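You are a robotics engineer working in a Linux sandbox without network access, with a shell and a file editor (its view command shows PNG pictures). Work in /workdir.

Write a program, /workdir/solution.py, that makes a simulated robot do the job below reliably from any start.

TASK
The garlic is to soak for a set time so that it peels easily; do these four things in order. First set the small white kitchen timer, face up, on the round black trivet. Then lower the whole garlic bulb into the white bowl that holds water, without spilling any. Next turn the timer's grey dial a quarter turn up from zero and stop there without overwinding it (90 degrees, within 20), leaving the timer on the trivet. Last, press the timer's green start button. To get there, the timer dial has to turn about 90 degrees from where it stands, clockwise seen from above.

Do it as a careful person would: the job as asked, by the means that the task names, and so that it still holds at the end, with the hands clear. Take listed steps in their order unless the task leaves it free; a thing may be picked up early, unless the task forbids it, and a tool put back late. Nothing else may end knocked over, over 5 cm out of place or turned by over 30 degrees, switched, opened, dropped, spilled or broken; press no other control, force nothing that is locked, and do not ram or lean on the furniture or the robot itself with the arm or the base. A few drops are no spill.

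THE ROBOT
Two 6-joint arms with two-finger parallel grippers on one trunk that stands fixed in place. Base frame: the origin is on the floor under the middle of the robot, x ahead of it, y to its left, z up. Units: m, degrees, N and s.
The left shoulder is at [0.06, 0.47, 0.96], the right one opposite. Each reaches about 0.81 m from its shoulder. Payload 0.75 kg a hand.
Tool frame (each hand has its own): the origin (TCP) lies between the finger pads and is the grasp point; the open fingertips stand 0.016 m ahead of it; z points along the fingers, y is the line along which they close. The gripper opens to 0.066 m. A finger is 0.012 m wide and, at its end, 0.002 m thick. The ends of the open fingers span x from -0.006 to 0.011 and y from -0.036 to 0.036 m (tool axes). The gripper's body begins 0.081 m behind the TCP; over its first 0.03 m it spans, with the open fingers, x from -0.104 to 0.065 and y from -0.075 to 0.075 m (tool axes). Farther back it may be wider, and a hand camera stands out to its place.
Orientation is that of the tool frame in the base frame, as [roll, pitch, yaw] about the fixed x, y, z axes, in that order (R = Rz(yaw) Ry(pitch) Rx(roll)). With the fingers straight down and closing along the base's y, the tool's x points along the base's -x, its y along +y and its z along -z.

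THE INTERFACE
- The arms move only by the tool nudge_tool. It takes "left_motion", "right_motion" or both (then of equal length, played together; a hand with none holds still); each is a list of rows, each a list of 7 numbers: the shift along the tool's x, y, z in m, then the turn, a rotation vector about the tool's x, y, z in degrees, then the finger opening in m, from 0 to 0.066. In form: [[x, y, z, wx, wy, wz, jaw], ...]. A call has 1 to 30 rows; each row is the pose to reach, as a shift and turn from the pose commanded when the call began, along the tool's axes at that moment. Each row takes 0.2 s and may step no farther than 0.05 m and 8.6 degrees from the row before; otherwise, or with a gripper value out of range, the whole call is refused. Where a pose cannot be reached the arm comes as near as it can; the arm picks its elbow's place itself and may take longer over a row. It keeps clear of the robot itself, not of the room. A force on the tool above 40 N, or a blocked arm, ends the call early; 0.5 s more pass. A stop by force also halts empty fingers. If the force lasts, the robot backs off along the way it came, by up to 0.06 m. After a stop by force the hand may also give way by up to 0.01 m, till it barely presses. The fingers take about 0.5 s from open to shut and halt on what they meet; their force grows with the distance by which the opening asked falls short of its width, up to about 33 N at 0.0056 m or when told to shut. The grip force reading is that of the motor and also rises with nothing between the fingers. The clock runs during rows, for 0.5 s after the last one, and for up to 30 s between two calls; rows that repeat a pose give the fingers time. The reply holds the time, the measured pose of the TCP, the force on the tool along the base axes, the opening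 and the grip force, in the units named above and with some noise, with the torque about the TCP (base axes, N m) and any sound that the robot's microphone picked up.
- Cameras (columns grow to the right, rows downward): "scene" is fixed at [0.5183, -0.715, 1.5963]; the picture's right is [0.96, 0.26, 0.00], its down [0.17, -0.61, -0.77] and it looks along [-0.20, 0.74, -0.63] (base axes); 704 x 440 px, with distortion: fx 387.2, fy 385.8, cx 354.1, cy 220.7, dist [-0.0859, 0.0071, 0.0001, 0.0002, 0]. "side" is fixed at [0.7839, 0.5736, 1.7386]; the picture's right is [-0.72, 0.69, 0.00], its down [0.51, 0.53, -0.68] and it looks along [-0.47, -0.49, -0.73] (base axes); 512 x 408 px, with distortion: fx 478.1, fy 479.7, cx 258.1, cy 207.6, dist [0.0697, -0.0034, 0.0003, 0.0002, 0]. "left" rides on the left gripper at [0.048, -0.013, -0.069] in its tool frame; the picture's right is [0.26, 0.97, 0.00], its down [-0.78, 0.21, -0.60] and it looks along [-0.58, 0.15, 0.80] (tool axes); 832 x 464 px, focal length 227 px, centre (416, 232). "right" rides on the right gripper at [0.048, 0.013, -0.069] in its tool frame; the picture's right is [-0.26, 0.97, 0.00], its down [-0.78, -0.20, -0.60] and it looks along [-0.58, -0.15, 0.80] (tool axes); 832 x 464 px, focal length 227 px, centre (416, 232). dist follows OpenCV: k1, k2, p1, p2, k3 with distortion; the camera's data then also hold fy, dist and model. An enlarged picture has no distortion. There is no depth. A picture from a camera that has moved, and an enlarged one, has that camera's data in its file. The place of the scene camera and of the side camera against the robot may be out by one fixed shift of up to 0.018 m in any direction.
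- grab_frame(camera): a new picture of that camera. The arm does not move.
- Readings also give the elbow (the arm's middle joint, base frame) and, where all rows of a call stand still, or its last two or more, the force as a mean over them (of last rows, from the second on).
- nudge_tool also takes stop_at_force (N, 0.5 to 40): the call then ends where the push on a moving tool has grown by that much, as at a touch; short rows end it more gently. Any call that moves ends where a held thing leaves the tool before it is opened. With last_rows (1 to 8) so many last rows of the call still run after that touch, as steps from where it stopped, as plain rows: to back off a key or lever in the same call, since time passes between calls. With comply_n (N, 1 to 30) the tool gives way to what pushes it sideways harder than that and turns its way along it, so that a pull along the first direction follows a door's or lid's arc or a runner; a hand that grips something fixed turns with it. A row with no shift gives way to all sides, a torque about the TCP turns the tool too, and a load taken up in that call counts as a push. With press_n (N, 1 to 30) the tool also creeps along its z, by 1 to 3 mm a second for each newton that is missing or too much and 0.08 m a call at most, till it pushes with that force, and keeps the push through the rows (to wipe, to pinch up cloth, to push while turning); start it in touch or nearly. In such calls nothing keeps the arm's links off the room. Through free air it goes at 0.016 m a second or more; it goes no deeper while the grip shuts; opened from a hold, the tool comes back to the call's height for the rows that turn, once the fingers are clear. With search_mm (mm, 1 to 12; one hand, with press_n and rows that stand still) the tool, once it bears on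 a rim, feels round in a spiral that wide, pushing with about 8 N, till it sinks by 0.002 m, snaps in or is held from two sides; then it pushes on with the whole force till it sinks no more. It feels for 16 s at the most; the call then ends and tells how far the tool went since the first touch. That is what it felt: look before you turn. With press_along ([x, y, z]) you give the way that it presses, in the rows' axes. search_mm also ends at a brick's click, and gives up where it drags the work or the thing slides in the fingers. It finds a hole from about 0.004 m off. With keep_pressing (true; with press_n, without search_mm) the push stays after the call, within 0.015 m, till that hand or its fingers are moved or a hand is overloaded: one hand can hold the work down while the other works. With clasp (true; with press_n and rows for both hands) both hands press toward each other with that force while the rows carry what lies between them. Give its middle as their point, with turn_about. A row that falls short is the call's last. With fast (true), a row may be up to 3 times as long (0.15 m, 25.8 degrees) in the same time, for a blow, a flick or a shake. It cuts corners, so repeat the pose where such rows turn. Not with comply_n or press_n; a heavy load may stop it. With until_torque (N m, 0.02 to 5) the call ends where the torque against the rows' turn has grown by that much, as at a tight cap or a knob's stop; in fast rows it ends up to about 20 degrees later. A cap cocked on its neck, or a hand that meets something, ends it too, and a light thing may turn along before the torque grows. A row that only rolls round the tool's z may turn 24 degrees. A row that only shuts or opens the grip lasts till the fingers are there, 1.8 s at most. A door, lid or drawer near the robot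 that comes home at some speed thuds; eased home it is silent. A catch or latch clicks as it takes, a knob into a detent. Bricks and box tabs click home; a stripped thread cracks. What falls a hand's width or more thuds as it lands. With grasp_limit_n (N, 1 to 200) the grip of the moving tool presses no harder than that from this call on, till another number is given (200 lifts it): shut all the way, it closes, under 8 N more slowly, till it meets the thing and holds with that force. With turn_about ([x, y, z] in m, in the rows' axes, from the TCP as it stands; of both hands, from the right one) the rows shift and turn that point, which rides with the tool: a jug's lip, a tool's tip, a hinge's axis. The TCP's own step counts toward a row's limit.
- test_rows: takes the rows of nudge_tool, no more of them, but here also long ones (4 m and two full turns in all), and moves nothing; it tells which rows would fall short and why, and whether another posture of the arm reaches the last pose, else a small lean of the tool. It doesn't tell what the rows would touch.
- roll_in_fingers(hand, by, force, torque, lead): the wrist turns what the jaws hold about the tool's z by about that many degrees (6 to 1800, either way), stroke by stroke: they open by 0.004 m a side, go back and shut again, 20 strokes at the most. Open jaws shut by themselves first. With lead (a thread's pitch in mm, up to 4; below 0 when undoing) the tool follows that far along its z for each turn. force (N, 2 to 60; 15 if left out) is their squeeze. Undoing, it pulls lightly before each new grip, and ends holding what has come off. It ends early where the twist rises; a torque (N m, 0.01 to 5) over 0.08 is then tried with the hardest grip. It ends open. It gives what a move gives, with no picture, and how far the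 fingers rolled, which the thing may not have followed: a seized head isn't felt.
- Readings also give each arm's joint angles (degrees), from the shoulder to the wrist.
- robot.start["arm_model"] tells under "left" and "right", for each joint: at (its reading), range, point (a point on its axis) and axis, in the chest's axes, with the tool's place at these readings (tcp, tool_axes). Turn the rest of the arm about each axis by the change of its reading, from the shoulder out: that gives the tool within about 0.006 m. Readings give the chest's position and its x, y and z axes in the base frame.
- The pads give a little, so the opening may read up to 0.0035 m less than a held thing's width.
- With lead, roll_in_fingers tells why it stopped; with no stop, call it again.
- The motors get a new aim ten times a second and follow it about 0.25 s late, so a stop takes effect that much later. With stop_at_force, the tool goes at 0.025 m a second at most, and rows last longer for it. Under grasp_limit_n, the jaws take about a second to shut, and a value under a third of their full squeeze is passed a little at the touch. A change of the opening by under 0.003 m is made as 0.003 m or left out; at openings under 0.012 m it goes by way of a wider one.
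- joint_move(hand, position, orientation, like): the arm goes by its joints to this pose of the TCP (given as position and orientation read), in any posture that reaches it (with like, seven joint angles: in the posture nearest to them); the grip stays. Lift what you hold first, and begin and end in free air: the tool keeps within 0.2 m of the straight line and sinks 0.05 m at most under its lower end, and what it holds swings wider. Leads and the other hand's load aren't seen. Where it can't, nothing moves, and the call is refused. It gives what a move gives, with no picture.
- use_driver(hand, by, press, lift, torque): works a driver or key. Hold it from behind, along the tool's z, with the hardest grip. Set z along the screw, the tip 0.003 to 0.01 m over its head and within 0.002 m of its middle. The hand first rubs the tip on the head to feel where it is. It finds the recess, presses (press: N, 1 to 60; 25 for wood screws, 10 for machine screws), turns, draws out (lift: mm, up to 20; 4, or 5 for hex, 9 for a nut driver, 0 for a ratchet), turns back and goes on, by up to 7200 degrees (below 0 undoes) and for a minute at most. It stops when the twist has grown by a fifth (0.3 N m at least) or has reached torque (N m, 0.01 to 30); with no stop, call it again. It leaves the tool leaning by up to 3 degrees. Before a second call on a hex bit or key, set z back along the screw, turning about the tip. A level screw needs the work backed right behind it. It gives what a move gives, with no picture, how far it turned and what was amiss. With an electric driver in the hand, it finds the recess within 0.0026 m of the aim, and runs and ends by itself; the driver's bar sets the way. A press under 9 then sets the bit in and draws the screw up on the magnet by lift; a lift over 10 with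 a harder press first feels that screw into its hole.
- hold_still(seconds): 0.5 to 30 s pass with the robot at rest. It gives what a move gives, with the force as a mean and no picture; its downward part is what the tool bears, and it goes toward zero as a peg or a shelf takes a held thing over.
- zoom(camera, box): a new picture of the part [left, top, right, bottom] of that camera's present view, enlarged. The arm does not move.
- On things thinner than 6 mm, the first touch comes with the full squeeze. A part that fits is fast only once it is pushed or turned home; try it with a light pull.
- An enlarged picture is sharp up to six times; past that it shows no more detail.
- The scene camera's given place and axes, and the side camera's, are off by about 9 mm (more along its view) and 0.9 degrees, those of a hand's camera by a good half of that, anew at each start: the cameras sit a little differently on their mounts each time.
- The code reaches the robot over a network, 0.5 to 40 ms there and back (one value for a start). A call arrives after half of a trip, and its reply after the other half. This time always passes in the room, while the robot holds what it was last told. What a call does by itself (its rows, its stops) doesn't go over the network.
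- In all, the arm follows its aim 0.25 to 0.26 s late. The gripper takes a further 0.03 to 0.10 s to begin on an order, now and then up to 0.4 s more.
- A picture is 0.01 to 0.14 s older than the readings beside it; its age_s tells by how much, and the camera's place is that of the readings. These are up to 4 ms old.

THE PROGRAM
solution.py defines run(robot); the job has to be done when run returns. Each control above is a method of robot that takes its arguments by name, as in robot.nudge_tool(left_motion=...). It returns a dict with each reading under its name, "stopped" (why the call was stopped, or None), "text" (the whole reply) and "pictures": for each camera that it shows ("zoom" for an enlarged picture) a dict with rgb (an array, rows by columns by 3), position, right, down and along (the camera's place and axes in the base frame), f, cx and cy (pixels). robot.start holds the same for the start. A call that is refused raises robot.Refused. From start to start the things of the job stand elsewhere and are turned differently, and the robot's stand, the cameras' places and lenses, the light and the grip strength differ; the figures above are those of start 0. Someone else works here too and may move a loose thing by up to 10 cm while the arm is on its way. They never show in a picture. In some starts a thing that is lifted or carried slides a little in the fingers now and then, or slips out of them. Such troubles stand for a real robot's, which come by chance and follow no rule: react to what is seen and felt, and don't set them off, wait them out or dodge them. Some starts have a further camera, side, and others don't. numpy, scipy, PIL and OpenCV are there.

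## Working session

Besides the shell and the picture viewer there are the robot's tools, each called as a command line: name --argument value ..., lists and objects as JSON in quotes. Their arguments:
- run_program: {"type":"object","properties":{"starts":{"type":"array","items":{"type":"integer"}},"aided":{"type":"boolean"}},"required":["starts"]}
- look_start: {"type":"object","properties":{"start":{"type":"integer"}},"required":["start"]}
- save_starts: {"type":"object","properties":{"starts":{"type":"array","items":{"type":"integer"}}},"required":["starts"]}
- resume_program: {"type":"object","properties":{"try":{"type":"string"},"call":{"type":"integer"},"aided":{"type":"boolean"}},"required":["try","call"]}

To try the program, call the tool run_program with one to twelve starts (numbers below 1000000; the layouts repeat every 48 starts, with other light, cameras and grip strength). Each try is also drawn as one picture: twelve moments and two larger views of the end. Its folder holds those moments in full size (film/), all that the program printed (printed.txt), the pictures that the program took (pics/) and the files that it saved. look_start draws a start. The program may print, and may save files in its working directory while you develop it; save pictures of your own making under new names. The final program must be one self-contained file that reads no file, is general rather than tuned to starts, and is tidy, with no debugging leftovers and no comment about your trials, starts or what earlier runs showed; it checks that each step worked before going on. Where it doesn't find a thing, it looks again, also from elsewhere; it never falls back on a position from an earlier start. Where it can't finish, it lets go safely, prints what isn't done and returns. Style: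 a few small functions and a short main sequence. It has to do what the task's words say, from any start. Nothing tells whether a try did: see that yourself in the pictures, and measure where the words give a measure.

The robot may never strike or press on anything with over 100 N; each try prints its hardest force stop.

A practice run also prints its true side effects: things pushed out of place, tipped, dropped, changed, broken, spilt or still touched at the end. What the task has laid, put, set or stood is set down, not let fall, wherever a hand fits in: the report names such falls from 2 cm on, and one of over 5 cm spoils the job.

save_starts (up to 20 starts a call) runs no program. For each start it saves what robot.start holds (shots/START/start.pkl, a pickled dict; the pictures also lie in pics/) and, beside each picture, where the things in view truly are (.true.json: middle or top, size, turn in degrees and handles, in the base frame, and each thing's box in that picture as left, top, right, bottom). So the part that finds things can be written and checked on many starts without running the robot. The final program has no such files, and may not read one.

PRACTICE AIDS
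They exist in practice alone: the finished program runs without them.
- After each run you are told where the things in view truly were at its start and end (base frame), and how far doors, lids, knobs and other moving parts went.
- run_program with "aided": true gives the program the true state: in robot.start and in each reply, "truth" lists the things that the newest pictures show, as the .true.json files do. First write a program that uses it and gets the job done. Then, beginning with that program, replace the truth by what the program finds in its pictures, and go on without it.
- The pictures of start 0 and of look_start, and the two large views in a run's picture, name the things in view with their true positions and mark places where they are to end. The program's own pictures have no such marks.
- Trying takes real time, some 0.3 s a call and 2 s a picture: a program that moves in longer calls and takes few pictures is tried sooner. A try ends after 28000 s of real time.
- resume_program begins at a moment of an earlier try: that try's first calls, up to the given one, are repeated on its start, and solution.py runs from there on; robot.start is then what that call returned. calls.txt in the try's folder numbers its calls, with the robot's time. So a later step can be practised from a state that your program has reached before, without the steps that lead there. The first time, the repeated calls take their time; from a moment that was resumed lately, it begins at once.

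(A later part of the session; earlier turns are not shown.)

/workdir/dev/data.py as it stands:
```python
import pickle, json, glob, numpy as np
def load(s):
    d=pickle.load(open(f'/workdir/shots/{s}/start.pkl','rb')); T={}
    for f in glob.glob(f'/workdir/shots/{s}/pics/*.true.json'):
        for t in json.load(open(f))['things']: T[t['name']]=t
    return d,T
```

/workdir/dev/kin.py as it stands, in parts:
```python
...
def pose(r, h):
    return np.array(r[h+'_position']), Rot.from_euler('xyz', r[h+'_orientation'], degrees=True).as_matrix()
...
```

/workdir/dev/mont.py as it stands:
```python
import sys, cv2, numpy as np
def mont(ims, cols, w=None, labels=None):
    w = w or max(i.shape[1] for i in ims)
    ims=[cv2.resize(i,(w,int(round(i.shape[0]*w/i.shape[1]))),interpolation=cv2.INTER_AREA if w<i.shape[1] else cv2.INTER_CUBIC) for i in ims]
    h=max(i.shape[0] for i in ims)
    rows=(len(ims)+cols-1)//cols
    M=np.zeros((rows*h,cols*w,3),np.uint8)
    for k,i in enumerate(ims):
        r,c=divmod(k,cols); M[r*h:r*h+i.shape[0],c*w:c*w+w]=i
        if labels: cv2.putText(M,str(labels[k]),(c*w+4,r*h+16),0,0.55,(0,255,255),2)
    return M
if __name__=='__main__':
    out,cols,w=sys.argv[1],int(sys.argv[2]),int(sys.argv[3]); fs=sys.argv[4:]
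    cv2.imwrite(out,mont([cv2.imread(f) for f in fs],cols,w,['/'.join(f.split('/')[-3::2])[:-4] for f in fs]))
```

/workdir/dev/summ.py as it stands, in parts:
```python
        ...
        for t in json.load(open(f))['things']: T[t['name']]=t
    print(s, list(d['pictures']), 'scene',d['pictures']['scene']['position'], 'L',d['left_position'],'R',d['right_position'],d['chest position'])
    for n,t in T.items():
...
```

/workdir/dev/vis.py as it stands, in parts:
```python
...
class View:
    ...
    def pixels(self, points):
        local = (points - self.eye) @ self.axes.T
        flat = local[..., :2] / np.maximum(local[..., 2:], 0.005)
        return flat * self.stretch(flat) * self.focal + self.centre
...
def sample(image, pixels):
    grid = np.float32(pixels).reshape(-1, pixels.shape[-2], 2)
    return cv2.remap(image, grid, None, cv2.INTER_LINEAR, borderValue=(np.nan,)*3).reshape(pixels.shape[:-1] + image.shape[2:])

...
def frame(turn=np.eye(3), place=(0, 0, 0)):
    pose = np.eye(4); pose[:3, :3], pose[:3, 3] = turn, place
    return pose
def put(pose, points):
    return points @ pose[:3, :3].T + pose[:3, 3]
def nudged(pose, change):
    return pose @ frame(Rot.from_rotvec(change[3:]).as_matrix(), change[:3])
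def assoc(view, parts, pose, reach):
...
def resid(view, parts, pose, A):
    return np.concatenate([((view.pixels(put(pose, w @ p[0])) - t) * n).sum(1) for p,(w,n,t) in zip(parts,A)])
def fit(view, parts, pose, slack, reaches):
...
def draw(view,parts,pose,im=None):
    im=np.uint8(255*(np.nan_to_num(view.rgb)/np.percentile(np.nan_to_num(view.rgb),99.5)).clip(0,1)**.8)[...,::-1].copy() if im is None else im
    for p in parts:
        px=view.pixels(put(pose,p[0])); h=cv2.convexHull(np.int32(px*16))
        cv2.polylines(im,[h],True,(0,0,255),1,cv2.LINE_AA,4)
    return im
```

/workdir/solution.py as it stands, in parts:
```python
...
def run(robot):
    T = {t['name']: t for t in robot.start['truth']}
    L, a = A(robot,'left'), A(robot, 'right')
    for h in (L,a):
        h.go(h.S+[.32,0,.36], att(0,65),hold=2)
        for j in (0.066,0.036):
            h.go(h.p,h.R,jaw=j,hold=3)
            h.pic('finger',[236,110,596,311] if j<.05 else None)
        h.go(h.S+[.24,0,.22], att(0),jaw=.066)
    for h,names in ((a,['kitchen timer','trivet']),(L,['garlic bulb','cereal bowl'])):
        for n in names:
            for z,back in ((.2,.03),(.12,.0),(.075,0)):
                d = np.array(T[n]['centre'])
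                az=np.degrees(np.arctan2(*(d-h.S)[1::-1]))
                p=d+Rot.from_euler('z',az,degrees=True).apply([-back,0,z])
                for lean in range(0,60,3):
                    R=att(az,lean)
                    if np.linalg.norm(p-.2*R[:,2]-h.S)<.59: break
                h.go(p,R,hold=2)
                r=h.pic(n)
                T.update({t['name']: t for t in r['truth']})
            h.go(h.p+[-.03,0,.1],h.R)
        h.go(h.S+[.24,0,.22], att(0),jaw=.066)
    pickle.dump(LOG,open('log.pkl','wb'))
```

View /workdir/pics/m1.png

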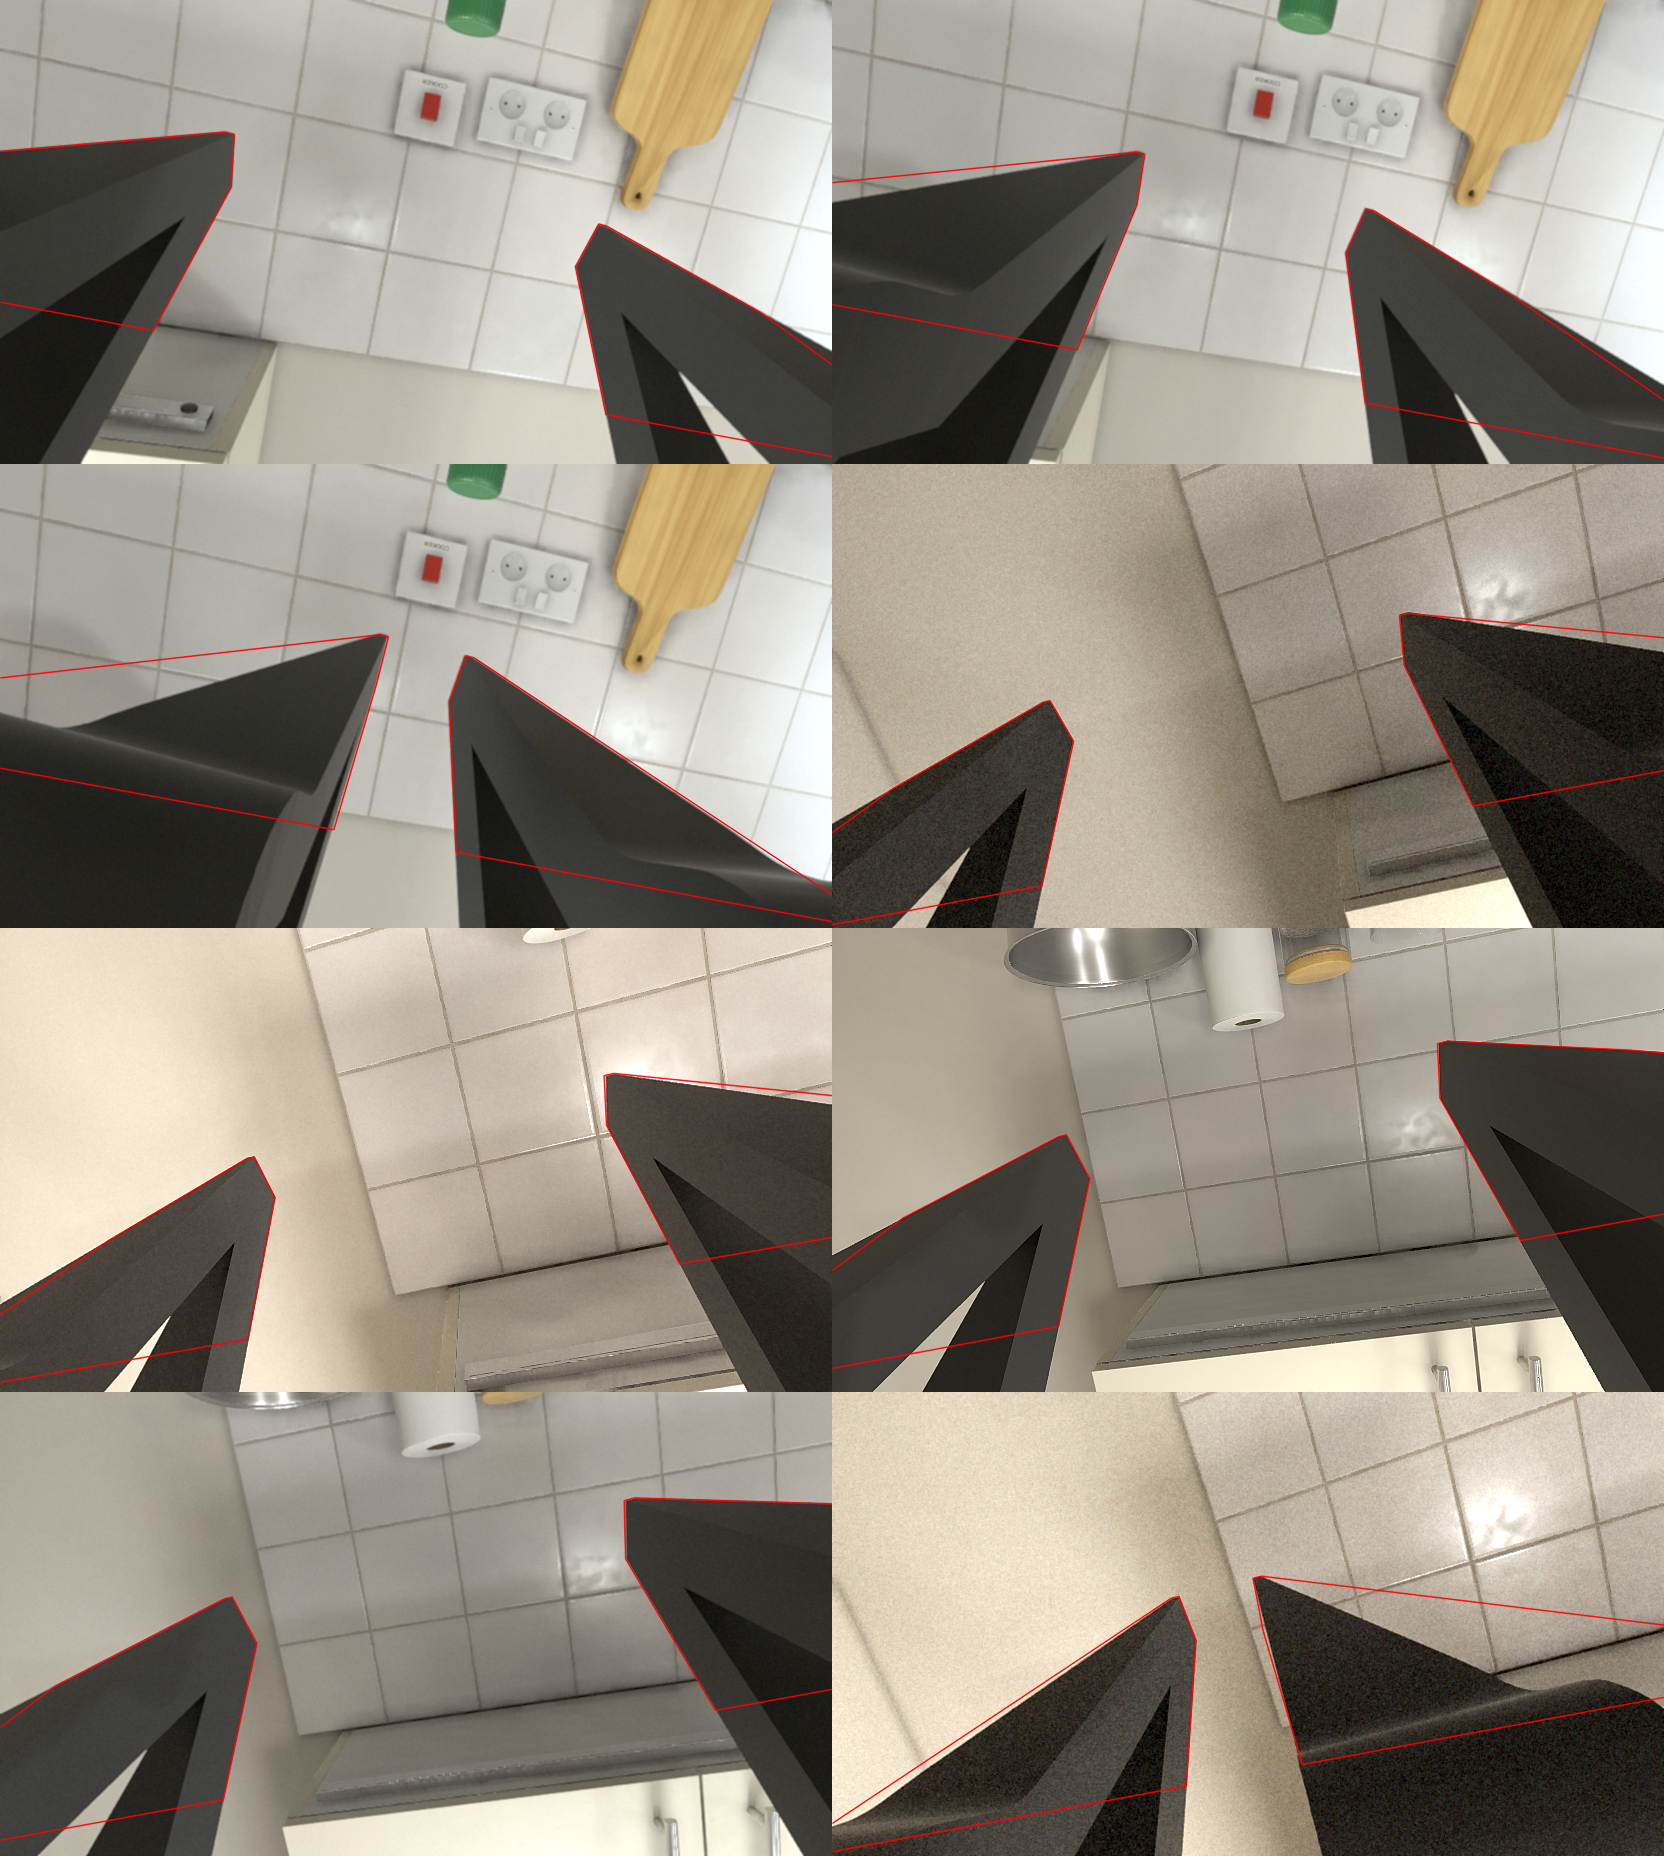

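```bash
cd /workdir; cat > dev/fitfinger.py <<'E'
import sys,glob; sys.path.insert(0,'dev')
from vis import *; from kin import pose; from mont import mont; import pickle
from scipy.sparse import lil_matrix
np.set_printoptions(precision=2,suppress=True,linewidth=200)
def fingers(m,gap):
    x0,x1,t,xa,xb,T,ya,y0=m; zb=-0.012
    P=[]
    for s in(-1,1):
        pts=[(x,s*(gap/2+y),z) for x,y,z in [(x0,y0,.016),(x1,y0,.016),(x0,t,.016),(x1,t,.016),(xa,ya,zb),(xb,ya,zb),(xa,T,zb),(xb,T,zb)]]
        P.append((np.array(pts),'log',-1,60))
    return P
m=np.array([-.005,.005,.0015,-.011,.012,.014,0,0])
D=[];cams={}
for f in sorted(glob.glob('runs/00[56]_start*/log.pkl')):
    for e in pickle.load(open(f,'rb')):
        if e['tag']!='finger' or e['r'][e['h']+'_finger_gap']<.03: continue
        v=View(e['pic']); v.log=40*np.log(v.grey+10); p,R=pose(e['r'],e['h']); del v.rgb, v.green
        D.append(dict(v=v,H=frame(R,p),gap=e['r'][e['h']+'_finger_gap'],cam=cams.setdefault((f,e['h']),len(cams))))
N=len(cams);C=np.zeros((N,6))
for d in D[::2]:
    H,r=fit(d['v'],fingers(m,d['gap']),d['H'],[.005]*3+[.002]*3,np.array([25,20,15,10,5,3])*d['v'].focal[0]/227)
    X=np.linalg.inv(d['H'])@H; C[d['cam']]=[*X[:3,3],*Rot.from_matrix(X[:3,:3]).as_rotvec()]
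for reach in (20,12,8,5,4,3,3,3):
    As=[]
    for d in D:
        P=fingers(m,d['gap']); A=assoc(d['v'],P,nudged(d['H'],C[d['cam']]),reach)
        As.append([tuple(a[w[:,4:].sum(1)<.9] for a in (w,n,t)) for w,n,t in A])
    for it in range(4):
        Hs=np.zeros((8+6*N,)*2); g=np.zeros(8+6*N); rs=[]
        for d,A in zip(D,As):
            idx=np.r_[0:8,8+6*d['cam']:14+6*d['cam']]
            x=np.r_[m,C[d['cam']]]
            f=lambda x:resid(d['v'],fingers(x[:8],d['gap']),nudged(d['H'],x[8:]),A)
            r=f(x);J=np.array([(f(x+e*1e-6)-r)/1e-6 for e in np.eye(14)]).T
            w=1/((reach/5)**2+r**2); Hs[np.ix_(idx,idx)]+=J.T*w@J; g[idx]+=J.T*w@r; rs+=list(r)
        pr=np.r_[np.zeros(8),np.tile([.003]*3+[.005]*3,N)**-2.]
        x=np.r_[m,C.ravel()]; x=x-np.linalg.solve(Hs+np.diag(pr+1e3),g+pr*x); m=x[:8];C=x[8:].reshape(N,6)
    print(reach,m*1000,np.median(np.abs(rs)))
X=np.c_[C[:,:3]*1000,np.degrees(C[:,3:])]; print(X.mean(0),X.std(0),X.min(0),X.max(0))
pickle.dump((cams,C),open('dev/cams.pkl','wb'))
E
python3 dev/fitfinger.py
python3 - <<'E'
import sys; sys.path.insert(0,'/workdir/dev')
import pickle, numpy as np, cv2
from mont import mont
ims=[]
for s in (4,6,24,33):
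    L=pickle.load(open(f'/workdir/runs/006_start{s}/log.pkl','rb'))
    P=[e['pic']['rgb'][...,::-1] for e in L if e['kind']=='pic' and e['tag']!='finger']
    ims+=[P[k] for k in (4,7,8,10)]
cv2.imwrite('/workdir/pics/m1.png',mont(ims,4,480))
E
```

```text
20 [ -1.35   8.49   1.42 -11.01  13.98  13.91   2.45  -0.06] 0.3827492721767636
12 [ -1.37   8.53   1.52 -11.21  14.04  14.02   2.59  -0.09] 0.28357658066628266
8 [ -1.37   8.53   1.54 -11.05  14.03  14.09   2.52  -0.08] 0.2462660781469176
5 [ -1.34   8.56   1.54 -11.05  14.04  14.14   2.54  -0.08] 0.21827091075615293
4 [ -1.35   8.56   1.54 -11.05  14.03  14.19   2.54  -0.08] 0.20359939365678678
3 [ -1.34   8.57   1.56 -11.09  14.01  14.29   2.56  -0.08] 0.19135168936987634
3 [ -1.34   8.57   1.56 -11.09  14.    14.31   2.56  -0.08] 0.18858824005874253
3 [ -1.33   8.57   1.57 -11.09  14.01  14.3    2.56  -0.08] 0.18731277757874526
[ 0.    0.58 -0.95 -0.06 -0.01  0.05] [3.65 3.02 3.69 0.25 0.23 0.23] [ -6.86  -6.17 -12.6   -0.47  -0.49  -0.45] [5.98 7.56 4.39 0.43 0.34 0.53]
```

View /workdir/pics/m1.png

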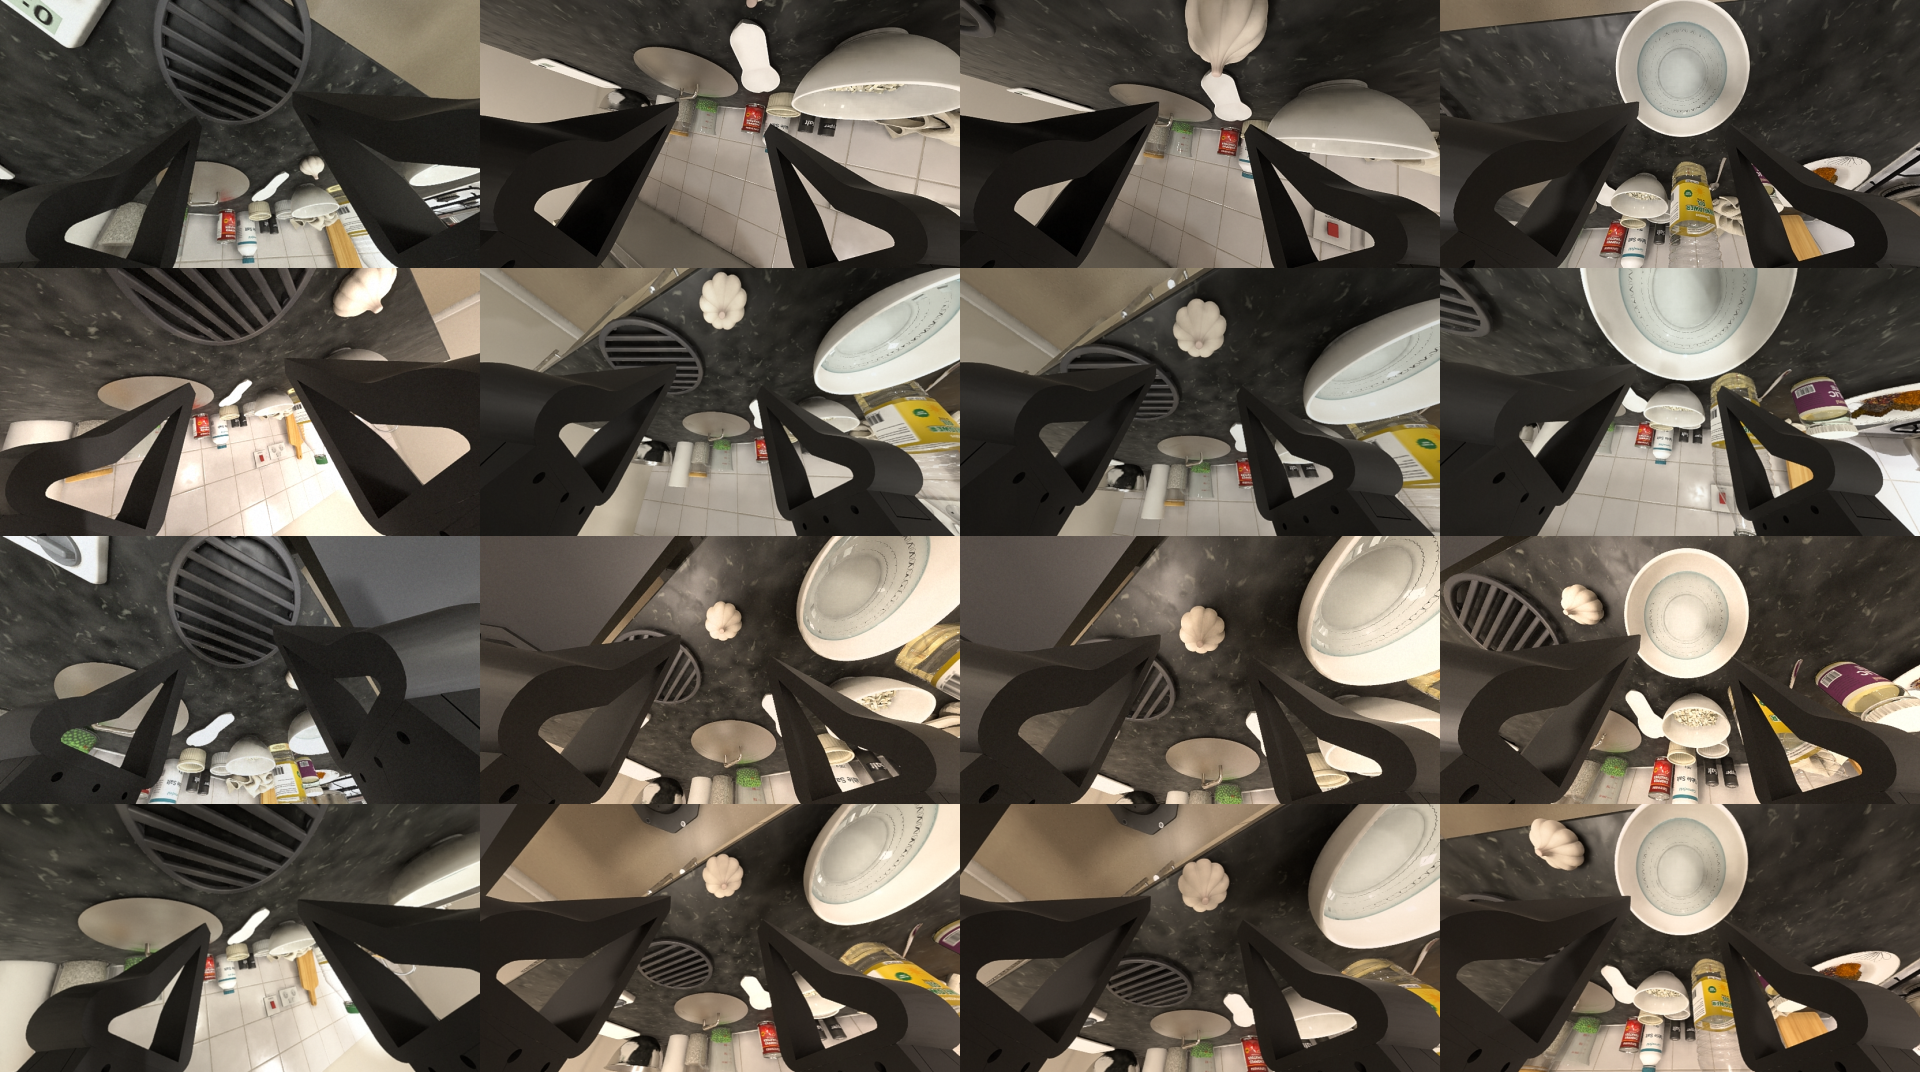

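```bash
cd /workdir; cat > dev/fittimer.py <<'E'
import sys,glob; sys.path.insert(0,'dev')
from vis import *; from kin import pose, ik; from mont import mont; import pickle
np.set_printoptions(precision=2,suppress=True,linewidth=200)
cams,C=pickle.load(open('dev/cams.pkl','rb'))
def ring(x,y,z,r,n=24):
    a=np.arange(n)*2*np.pi/n
    return np.c_[x+r*np.cos(a),y+r*np.sin(a),np.full(n,z)]
names='rc re bx by br bh dx dy dr dh lx ly0 ly1 sx'.split()
def timer(m):
    rc,re,bx,by,br,bh,dx,dy,dr,dh,lx,ly0,ly1,sx=m
    body=np.vstack([ring(a*(sx-rc),b*(.045-rc),z,r,12) for a in(-1,1) for b in(-1,1) for z,r in((0,rc-re),(-re*.3,rc-re*.3),(-re,rc),(-.022+re,rc),(-.022+re*.3,rc-re*.3))])
    return [(body,'grey',1,120),(np.vstack([ring(bx,by,0,br),ring(bx,by,bh,br)]),'green',1,24),
            (np.vstack([ring(dx,dy,0,dr),ring(dx,dy,dh,dr)]),'grey',-1,40),
            (np.array([(x,y,0) for x in(-lx,lx) for y in(ly0,ly1)]),'green',1,40)]
m=np.array([.005,.003,.021,-.02,.0075,.004,-.014,-.018,.0165,.005,.027,.014,.036,.0375])
D=[]
for f in sorted(glob.glob('runs/00[56]_start*/log.pkl')):
    for e in pickle.load(open(f,'rb')):
        if e['tag'] not in('timer','kitchen timer'): continue
        T={t['name']:t for t in e['truth']}
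        if 'kitchen timer' not in T: continue
        t=T['kitchen timer']; v=View(e['pic']); p,R=pose(e['r'],'right'); H=frame(R,p)
        X=H@np.linalg.inv(nudged(np.eye(4),C[cams[f,'right']]))@np.linalg.inv(H)
        v.eye=put(X,v.eye); v.axes=v.axes@X[:3,:3].T
        P0=frame(Rot.from_euler('z',t['yaw'],degrees=True).as_matrix(),[*t['centre'][:2],.942])
        P=P0
        for rr in ([40,30,20,15],[12,8,5,4,3]): P,r=fit(v,timer(m),P,[.015]*3+[.05]*3,rr)
        v.rgb=e['pic']['rgb']
        if (abs(r)<1.5).sum()>100: D.append(dict(v=v,H=H,P0=P0,P=P,f=f))
print(len(D)); K=len(m)
for reach in (6,5,4,3,3,3):
    S=np.zeros((K,K)); G=np.zeros(K); rs=[]
    for d in D:
        d['P'],_=fit(d['v'],timer(m),d['P'],[.015]*3+[.05]*3,[reach]*2)
        A=assoc(d['v'],timer(m),d['P'],reach)
        x=np.r_[m,np.zeros(6)]; f=lambda x:resid(d['v'],timer(x[:K]),nudged(d['P'],x[K:]),A)
        r=f(x);J=np.array([(f(x+e*1e-6)-r)/1e-6 for e in np.eye(K+6)]).T; w=1/((reach/5)**2+r**2); Hs=J.T*w@J; g=J.T*w@r; rs+=list(r)
        B=Hs[:K,K:]@np.linalg.inv(Hs[K:,K:]); S+=Hs[:K,:K]-B@Hs[K:,:K]; G+=g[:K]-B@g[K:]
    m=m-np.linalg.solve(S+np.eye(K)*1e4,G); print(np.median(np.abs(rs)),m*1000)
for d in D:
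    E=d['P0']@np.linalg.inv(d['P']); Ht=E@d['H']
    w=Rot.from_matrix(E[:3,:3]).as_rotvec(degrees=True); q=ik('right',d['H'][:3,3],d['H'][:3,:3])
    print(d['f'][14:16],'q',q.round(0),'dp',((Ht-d['H'])[:3,3]*1000).round(1),'w',w.round(1),'tool',(w@d['H'][:3,:3]).round(1),'dq',(ik('right',Ht[:3,3],Ht[:3,:3])-q).round(1))
ims=[]
for d in D[1::5][:12]:
    c=d['v'].pixels(d['P'][:3,3]).astype(int); im=draw(d['v'],timer(m),d['P']); im=cv2.getRectSubPix(im,(300,260),tuple(map(float,c))); ims.append(im)
cv2.imwrite('pics/m1.png',mont(ims,4,450))
pickle.dump([(d['v'],d['P']) for d in D[::2]],open('/tmp/tv.pkl','wb'))
E
python3 dev/fittimer.py
```

```text
54
0.4525939476443918 [  6.13   4.91  21.11 -20.02   7.5    4.62 -13.98 -17.96  15.94   4.85  25.98  15.01  36.79  37.55]
0.14988483654090773 [  6.17   5.27  21.07 -19.98   7.52   4.64 -13.97 -17.94  15.86   4.69  25.84  15.14  36.88  37.54]
0.13117074310682064 [  6.2    5.35  21.06 -19.97   7.53   4.63 -13.97 -17.94  15.85   4.62  25.82  15.15  36.89  37.54]
0.12850918103003078 [  6.21   5.36  21.05 -19.97   7.53   4.63 -13.97 -17.93  15.85   4.58  25.81  15.15  36.89  37.53]
0.12799039216182118 [  6.21   5.37  21.05 -19.97   7.53   4.63 -13.97 -17.93  15.85   4.56  25.81  15.15  36.89  37.53]
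0.12781344894074978 [  6.21   5.37  21.05 -19.97   7.53   4.62 -13.97 -17.93  15.85   4.55  25.81  15.15  36.89  37.53]
1/ q [ 52.  24.  55.  -1. 101.   0.] dp [-1.7  3.5  0.9] w [ 1.8 -0.3 -3.8] tool [-0.9 -1.6  3.8] dq [ 0.1 -1.   1.4  0.9 -2.   4. ]
1/ q [52. 24. 70. -0. 88.  0.] dp [  9.3 -11.6   0.7] w [ 1.6 -0.7 -5.2] tool [-0.6 -1.7  5.2] dq [-2.  -1.9  2.9  0.5 -2.7  3.2]
1/ q [44. 21. 76. -1. 85. -0.] dp [-1.3  3.4  1. ] w [ 1.9 -1.  -4.2] tool [-0.9 -2.   4.2] dq [ 0.1 -1.2  1.6  0.8 -2.4  4.1]
1/ q [ 43.  21.  77.  -1.  83. -60.] dp [-0.8  3.6  1.3] w [ 1.7 -0.7 -4.3] tool [ 1.  -1.6  4.3] dq [ 0.  -0.8  1.   0.8 -1.9  4.3]
1/ q [43. 21. 78. -0. 83. 60.] dp [-1.6  4.2  1. ] w [ 1.3 -1.1 -4.3] tool [-1.5 -0.6  4.3] dq [ 0.4 -0.8  1.1  0.2 -1.8  4.6]
1/ q [ 44.   3. 103.  -1.  50.   0.] dp [-1.   3.2  2.8] w [ 2.7  0.3 -3.9] tool [-0.4 -1.6  4.5] dq [ 0.3 -0.7  0.8  0.3 -1.7  4.5]
1/ q [ 29.   5. 103.  35.  58. -75.] dp [1.1 1.  1.9] w [ 1.5  1.1 -4.4] tool [ 1.5 -1.4  4.2] dq [-0.  -0.9  1.3  1.3 -2.2  3.3]
1/ q [ 59.   4. 104. -36.  58.  76.] dp [-3.9  4.9  0.6] w [ 3.5 -0.  -3. ] tool [-1.2  0.1  4.5] dq [ 0.6 -0.3  0.2  0.3 -0.7  4.8]
1/ q [ 44.  -6. 121.  -1.  26.   1.] dp [-1.2  2.   4. ] w [ 3.6  1.1 -3.4] tool [-0.4 -1.7  4.8] dq [ 0.2 -0.7  0.8  0.3 -1.7  4.6]
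2/ q [48. 11. 74. -0. 95.  0.] dp [-2.5  1.6  1.4] w [ 2.   0.9 -0.3] tool [-2.  -0.8  0.3] dq [-0.6 -0.7  0.7  2.  -0.9 -0.1]
2/ q [48. 12. 86. -0. 82.  0.] dp [-2.8  2.1  1.6] w [ 2.2  0.6 -0.5] tool [-1.9 -1.2  0.5] dq [-0.5 -0.9  1.   2.  -1.3 -0.2]
2/ q [48. 12. 86. -0. 82.  0.] dp [-2.9  2.1  1.6] w [ 2.2  0.6 -0.5] tool [-1.9 -1.3  0.5] dq [-0.4 -1.   1.1  1.9 -1.4 -0.2]
2/ q [ 48.  12.  88.  -0.  80. -60.] dp [-2.5  3.1  1.5] w [ 2.   1.2 -0.6] tool [-0.6 -2.3  0.6] dq [-0.6 -0.4  0.2  2.3 -0.5 -0.4]
2/ q [48. 12. 88. -0. 80. 60.] dp [-3.2  2.   1.2] w [ 2.1  0.5 -0.5] tool [-1.9  0.9  0.5] dq [-0.3 -1.   1.1  1.8 -1.4 -0.1]
2/ q [ 48.  -3. 111.  -1.  49.   1.] dp [-1.3  2.   2.4] w [ 2.   0.7 -0.7] tool [-1.4 -1.   1.4] dq [-0.5 -0.6  0.4  2.1 -1.  -0.4]
2/ q [ 32.  -2. 112.  36.  58. -78.] dp [0.4 2.3 3.7] w [ 2.   0.3 -1. ] tool [ 0.4 -2.   0.9] dq [-0.4 -0.4  0.6  2.3 -0.7 -0.8]
2/ q [ 65.  -2. 112. -37.  58.  78.] dp [-3.2  0.9 -0.3] w [ 1.7  1.  -0.6] tool [-1.1  0.9  1.5] dq [-0.1 -0.6  0.4  1.4 -0.8  0.5]
2/ q [ 48. -14. 128.  -1.  25.   1.] dp [-0.2  0.9  3.1] w [ 2.   0.8 -0.7] tool [-1.  -0.9  1.7] dq [-0.6 -0.5  0.2  3.3 -0.7 -1.7]
5/ q [19. 33. 58. -1. 65.  0.] dp [ 0.3 -1.5 -2.7] w [-1.4  0.8  2.7] tool [-0.1  1.2 -2.9] dq [-0.2  0.9 -1.4  0.2  1.7 -3.1]
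5/ q [  9.  35.  58.  29.  69. -62.] dp [-0.6  0.2 -1.9] w [-0.7 -0.7  2.9] tool [-0.8  0.4 -2.9] dq [-0.   0.7 -0.9  0.   1.2 -2.8]
5/ q [ 30.  35.  58. -31.  69.  62.] dp [ 1.8 -3.1 -2.2] w [-2.2  2.1  1.6] tool [ 1.4  0.9 -2.9] dq [-0.3  1.5 -2.4  0.3  2.4 -3.7]
5/ q [20. 22. 85. -1. 34.  1.] dp [ 1.4 -1.3 -4.1] w [-2.3  0.7  2.1] tool [ 0.2  1.4 -2.9] dq [-0.1  1.  -1.3 -0.2  1.8 -2.8]
9/ q [ 18.  34.  39.  -1. 108.   0.] dp [-0.1  0.7 -0.5] w [1.6 0.1 4. ] tool [-1.6 -0.5 -4. ] dq [-0.5 -0.6  1.2  1.6 -1.  -4.1]
9/ q [18. 33. 58. -1. 92.  0.] dp [-0.9  0.4 -0.2] w [ 2.2 -0.1  3.8] tool [-1.9 -0.9 -3.9] dq [-0.7 -0.9  1.5  1.9 -1.4 -4.5]
9/ q [18. 32. 58. -1. 92.  0.] dp [-0.9  0.4 -0.2] w [ 2.1 -0.1  3.8] tool [-1.8 -0.8 -3.9] dq [-0.6 -0.9  1.5  1.8 -1.4 -4.5]
9/ q [ 18.  32.  60.  -1.  90. -60.] dp [-1.2  0.4  0.4] w [ 1.9 -0.1  3.8] tool [-0.1 -1.8 -3.8] dq [-0.6 -0.9  1.3  1.6 -1.2 -4.4]
9/ q [18. 32. 60. -1. 90. 60.] dp [-0.8  0.9  0. ] w [ 2.1 -0.6  3.7] tool [-1.9  0.8 -3.8] dq [-0.6 -1.1  1.9  1.7 -2.  -4.4]
9/ q [  5.  13.  92.  33.  60. -71.] dp [-0.  -2.1  2.3] w [ 0.  -2.9  2.4] tool [ 0.8 -1.4 -3.5] dq [-0.6 -0.8  1.2  1.5 -1.2 -4.9]
9/ q [ 31.  13.  92. -35.  60.  72.] dp [-2.   1.1 -0.8] w [-0.4  1.   3.5] tool [-1.4  0.7 -3.3] dq [-0.3 -0.8  1.   1.3 -1.4 -4.2]
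9/ q [ 18.   3. 111.  -2.  26.   1.] dp [-1.  -1.1  2.7] w [-0.9 -1.6  2.7] tool [-0.7 -1.3 -2.9] dq [-0.5 -0.8  1.   2.5 -1.5 -5.6]
10 q [25. 29. 37.  1. 86.  0.] dp [7.5 2.9 3.7] w [-0.2  2.3 -0.9] tool [-0.3  2.2  1.2] dq [ -0.2  13.1 -25.9   0.4  15.    1.3]
10 q [25. 35. 42.  1. 79.  0.] dp [7.6 3.1 4.1] w [-0.2  2.2 -1. ] tool [-0.2  2.1  1.2] dq [ -0.2   7.7 -15.4   0.3   9.8   1.2]
10 q [25. 39. 42.  1. 80. -0.] dp [8.5 3.6 4.5] w [-0.6  2.2 -1.1] tool [-0.   2.3  1.2] dq [ -0.1   8.8 -17.7   0.   11.1   1.2]
17 q [ 48.  22.  46.  -1. 113.   0.] dp [11.2  9.9  3.4] w [-0.7 -0.5  3.7] tool [ 0.9  0.1 -3.7] dq [  0.2   5.9 -10.5  -1.1   4.7  -4.1]
17 q [48. 24. 58. -0. 98.  0.] dp [10.7 10.5  3.2] w [-1.  -0.5  4.1] tool [ 1.1  0.4 -4.1] dq [ 0.3  4.5 -8.  -1.1  3.8 -4. ]
17 q [48. 24. 68. -0. 89.  0.] dp [ 9.6 10.9  3.5] w [-1.2 -0.8  4.5] tool [ 1.5  0.3 -4.5] dq [ 0.6  3.6 -6.5 -1.5  3.2 -3.9]
24 q [ 34.   2.  73.   1. 104.  -0.] dp [ 6.1 10.8  1.7] w [1.2 2.2 1. ] tool [-2.3  1.2 -1. ] dq [-0.4  3.3 -4.5  2.3  2.4 -0.7]
24 q [35.  7. 82.  1. 90.  0.] dp [ 5.6 10.7  1.8] w [1.1 2.3 0.6] tool [-2.3  1.3 -0.6] dq [-0.3  3.  -4.4  2.3  2.6 -0.8]
24 q [35.  7. 90.  1. 82.  0.] dp [ 4.4 10.2  2. ] w [1.2 1.9 0.4] tool [-2.1  0.9 -0.4] dq [-0.2  2.4 -3.5  2.1  2.1 -0.8]
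29 q [ 28.   2.  74.   0. 104.  -0.] dp [-4.7  5.5  1.1] w [5.3 0.4 3.4] tool [-4.9 -2.2 -3.4] dq [-1.7 -1.7  2.   5.1 -2.2 -4. ]
29 q [28.  6. 83.  0. 90. -0.] dp [-4.3  4.6  1.7] w [5.7 0.4 2.3] tool [-5.3 -2.3 -2.2] dq [-1.9 -1.8  2.2  5.4 -2.4 -4.3]
29 q [28.  6. 91.  0. 82. -0.] dp [-4.6  5.   2. ] w [5.7 0.2 1.6] tool [-5.1 -2.5 -1.5] dq [-1.7 -1.9  2.3  5.4 -2.6 -4.2]
3/ q [ 22.   8.  66.   1. 106.  -0.] dp [-0.5  1.5 -0.9] w [ 2.5  0.5 -1.9] tool [-2.5 -0.5  1.9] dq [-1.  -0.5  0.8  2.6 -0.9  1.5]
3/ q [22. 12. 76.  1. 92. -0.] dp [-0.7 -0.2 -0.8] w [ 3.1  0.5 -2.3] tool [-3.  -0.8  2.4] dq [-1.4 -0.7  1.2  3.  -1.3  1. ]
3/ q [22. 12. 84.  1. 84. -0.] dp [-1.5  1.  -0.8] w [ 2.5  0.1 -2.7] tool [-2.3 -0.9  2.7] dq [-0.9 -0.8  1.4  2.3 -1.4  1.5]
33 q [19. 24. 42.  1. 98. -0.] dp [-0.4 -2.2 -2.5] w [ 0.6  1.7 -2.7] tool [-0.4  1.4  2.9] dq [-0.4  1.  -1.5  0.6  1.8  2.6]
33 q [19. 34. 42.  1. 95.  0.] dp [-0.  -2.2 -1.2] w [ 0.2  2.  -2.8] tool [-0.4  1.8  2.9] dq [-0.4  2.  -3.4  0.5  3.2  2.6]
33 q [19. 38. 43.  1. 96.  0.] dp [-0.4 -1.7  0. ] w [-0.2  1.7 -2.8] tool [-0.2  1.7  2.9] dq [-0.2  1.8 -3.3  0.3  3.1  2.7]
4/ q [ 15.  15.  57.   1. 108.   0.] dp [ 0.9  1.9 -0.9] w [ 1.4 -1.   3.8] tool [-1.  -1.3 -3.8] dq [-0.3 -0.8  1.4  1.1 -1.8 -3.8]
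4/ q [16. 18. 67.  1. 95.  0.] dp [-0.5  2.2 -1.1] w [ 1.3 -1.3  3.4] tool [-1.  -1.6 -3.4] dq [-0.2 -1.2  2.1  1.  -2.4 -3.6]
4/ q [16. 18. 75.  1. 87. -0.] dp [-1.1  2.2 -0.9] w [ 1.3 -1.6  3.2] tool [-0.8 -1.8 -3.2] dq [-0.1 -1.4  2.3  0.9 -2.7 -3.4]
6/ q [17. 28. 41.  1. 81.  0.] dp [-0.6 -1.9 -3.8] w [0.7 1.6 0.7] tool [-1.4  1.3 -0. ] dq [-0.8  0.9 -1.2  1.8  1.7 -0.9]
6/ q [17. 34. 44.  1. 74. -0.] dp [-0.6 -3.4 -3. ] w [1.  1.6 0.5] tool [-1.5  1.2  0.3] dq [-0.9  0.8 -1.1  2.   1.6 -1.1]
6/ q [18. 39. 43.  1. 77.  0.] dp [ 0.7 -3.7 -2.1] w [1.3 1.9 0.9] tool [-2.   1.5 -0.2] dq [-1.1  1.7 -2.9  2.4  2.8 -1.7]
```

View /workdir/pics/m1.png

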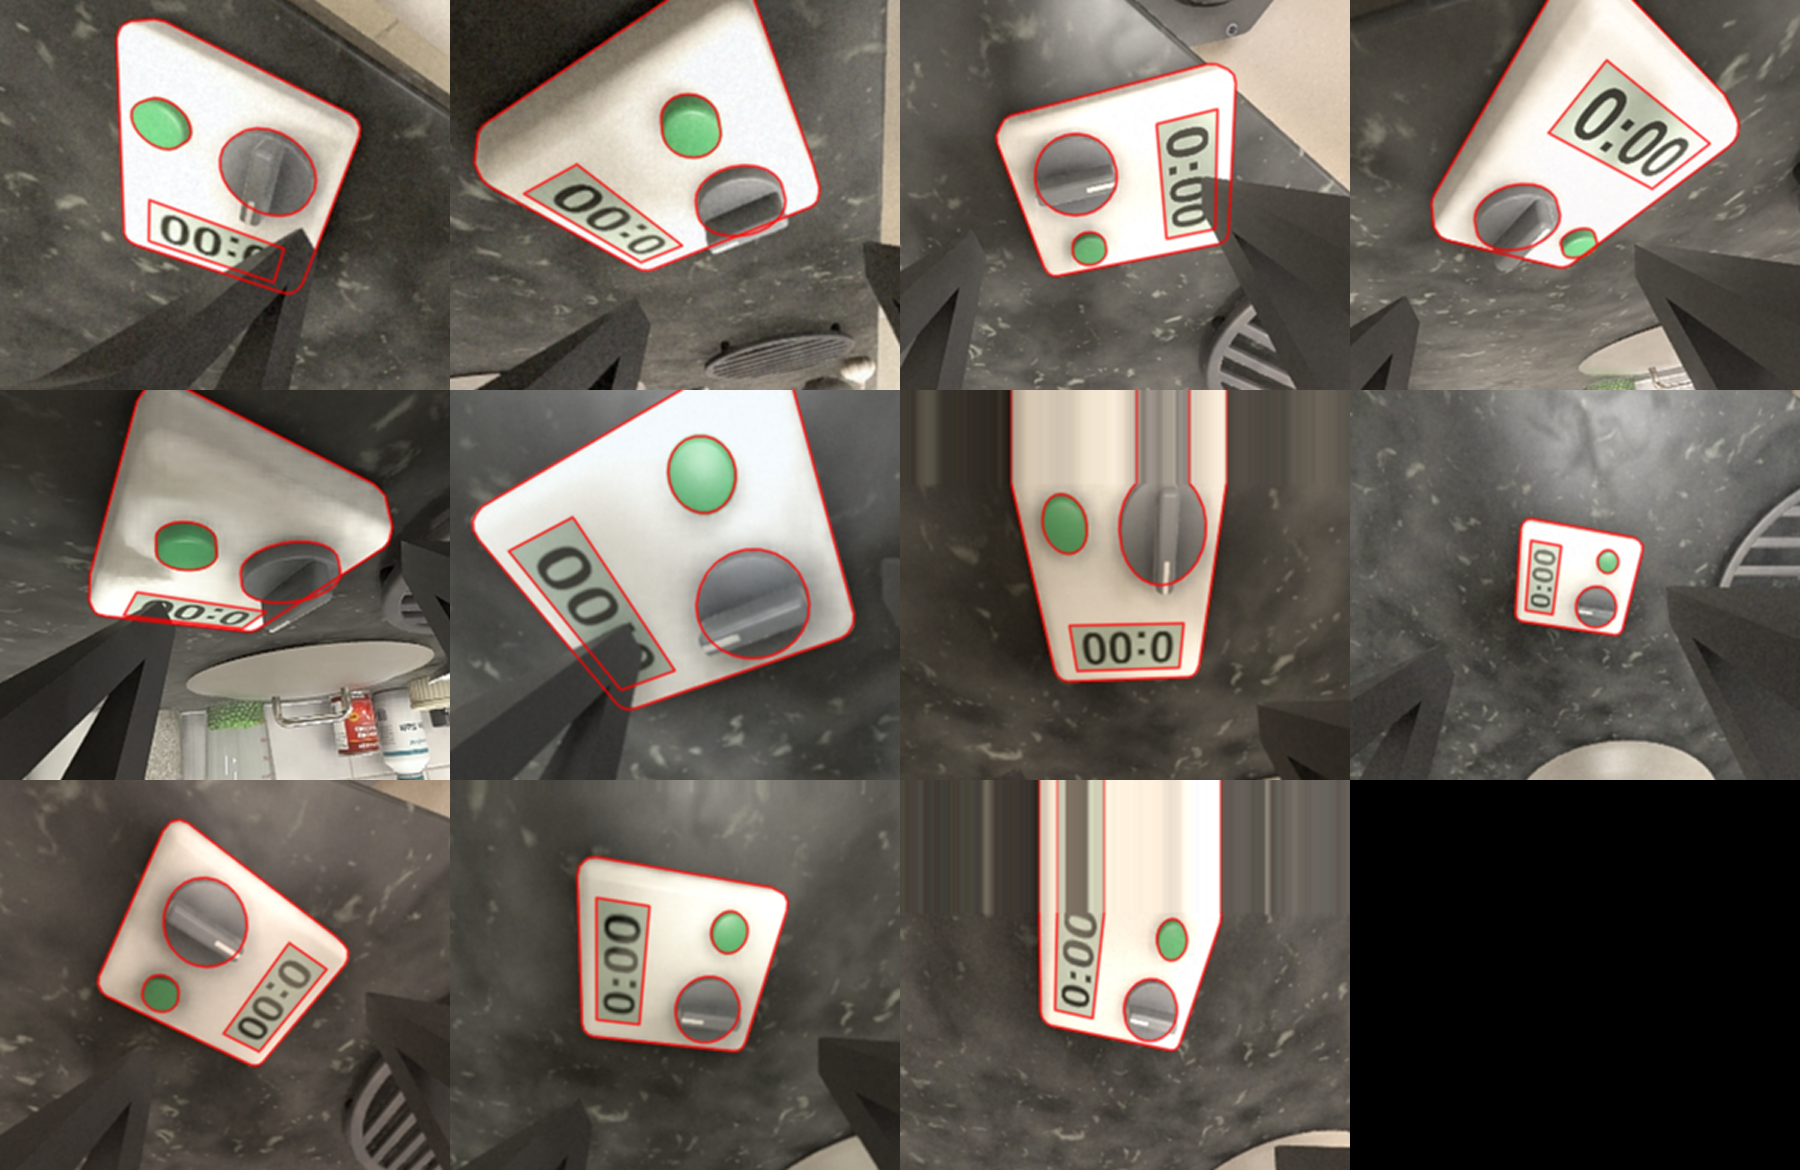

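```bash
cd /workdir; cat > dev/fric.py <<'E'
import sys,glob; sys.path.insert(0,'dev')
from vis import *; from kin import *; from mont import mont; import pickle
np.set_printoptions(precision=2,suppress=True,linewidth=200)
rows=[];g=0
for f in sorted(glob.glob('runs/00[56]_start*/log.pkl')):
    L=[e for e in pickle.load(open(f,'rb')) if e['kind']=='go']
    for h in('left','right'):
        prev=None;g+=1
        for e in L:
            if e['h']!=h: continue
            p,R=pose(e['r'],h); q=ik(h,p,R); qc=ik(h,e['p'],e['R'])
            if prev is not None and qc[2]>25:
                pp,RR=prev; Rb=Rot.from_rotvec(Rot.from_matrix(RR.T@e['R']).as_rotvec()*.85).as_matrix()
                qb=ik(h,pp+.85*(e['p']-pp),RR@Rb); mv=ik(h,pp,RR)
                a=np.radians(q); xe=.306*np.sin(a[1]+.197); xw=xe+.3*np.sin(a[1]+a[2]); xt=(p[:2]-[.06,.47 if h=='left' else -.47])@[np.cos(a[0]),np.sin(a[0])]
                rows.append((g,q-qc,np.where((abs(qc-qb)>.6)&(np.sign(qc-qb)==np.sign(qc-mv)),np.sign(qc-qb),0),xe,xw,xt))
            prev=(e['p'],e['R'])
G=np.array([r[0] for r in rows]);lag=np.array([r[1] for r in rows]);dr=np.array([r[2] for r in rows]);xe,xw,xt=np.array([r[3:] for r in rows]).T
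for j in range(6):
    ok=dr[:,j]!=0; tau=[0*xw,xw,xw-xe,0*xw,xt-xw,0*xw][j]
    A=np.c_[dr[:,j],dr[:,j]*tau,tau,np.eye(g+1)[G]][ok]; x=np.linalg.lstsq(A,lag[ok,j],rcond=None)[0]
    print(j,ok.sum(),x[:3],'off',x[4:].mean().round(2),x[4:].std().round(2),'res',np.std(A@x-lag[ok,j]).round(2))
D=pickle.load(open('/tmp/tv.pkl','rb')); ims=[]
xs,ys=np.meshgrid(np.arange(-.025,.025,.0002),-np.arange(-.025,.025,.0002))
for v,P in D[2:26:4]:
    for z in(.016,):
        im=np.nan_to_num(sample(v.rgb.astype(np.float32),v.pixels(put(P,np.dstack([xs-.014,ys-.018,xs*0+z])))));im=np.uint8(255*(im/im.max())**.7)[...,::-1].copy()
        cv2.rectangle(im,(105,50),(145,200),(0,0,255),1); cv2.line(im,(125,120),(125,130),(0,0,255)); ims.append(im)
xs,ys=np.meshgrid(np.arange(-.125,.125,.001),-np.arange(-.125,.125,.001))
from data import load
for s,c in((3,'scene'),(14,'scene'),(8,'side'),(29,'side'),(24,'scene'),(2,'side')):
    d,T=load(s); v=View(d['pictures'][c]); t=T['trivet']; P=frame(Rot.from_euler('z',t['yaw'],degrees=True).as_matrix(),[*t['centre'][:2],.938])
    im=np.nan_to_num(sample(v.rgb,v.pixels(put(P,np.dstack([xs,ys,xs*0])))));ims.append(np.uint8((im*2).clip(0,255))[...,::-1].copy())
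cv2.imwrite('pics/m1.png',mont(ims,6,300))
E
python3 dev/fric.py
```

```text
0 69 [ 0.09 -0.   -0.  ] off -0.06 0.48 res 0.27
1 129 [-0.5  -0.79  3.44] off -0.78 0.26 res 0.33
2 111 [ 18.83 -64.53   0.58] off 0.72 1.46 res 1.43
3 17 [-0.27  0.    0.  ] off -0.11 0.32 res 0.17
4 128 [-0.26  4.57  7.92] off -0.76 1.45 res 1.34
5 56 [-0.22  0.   -0.  ] off -0.03 0.57 res 0.34
```

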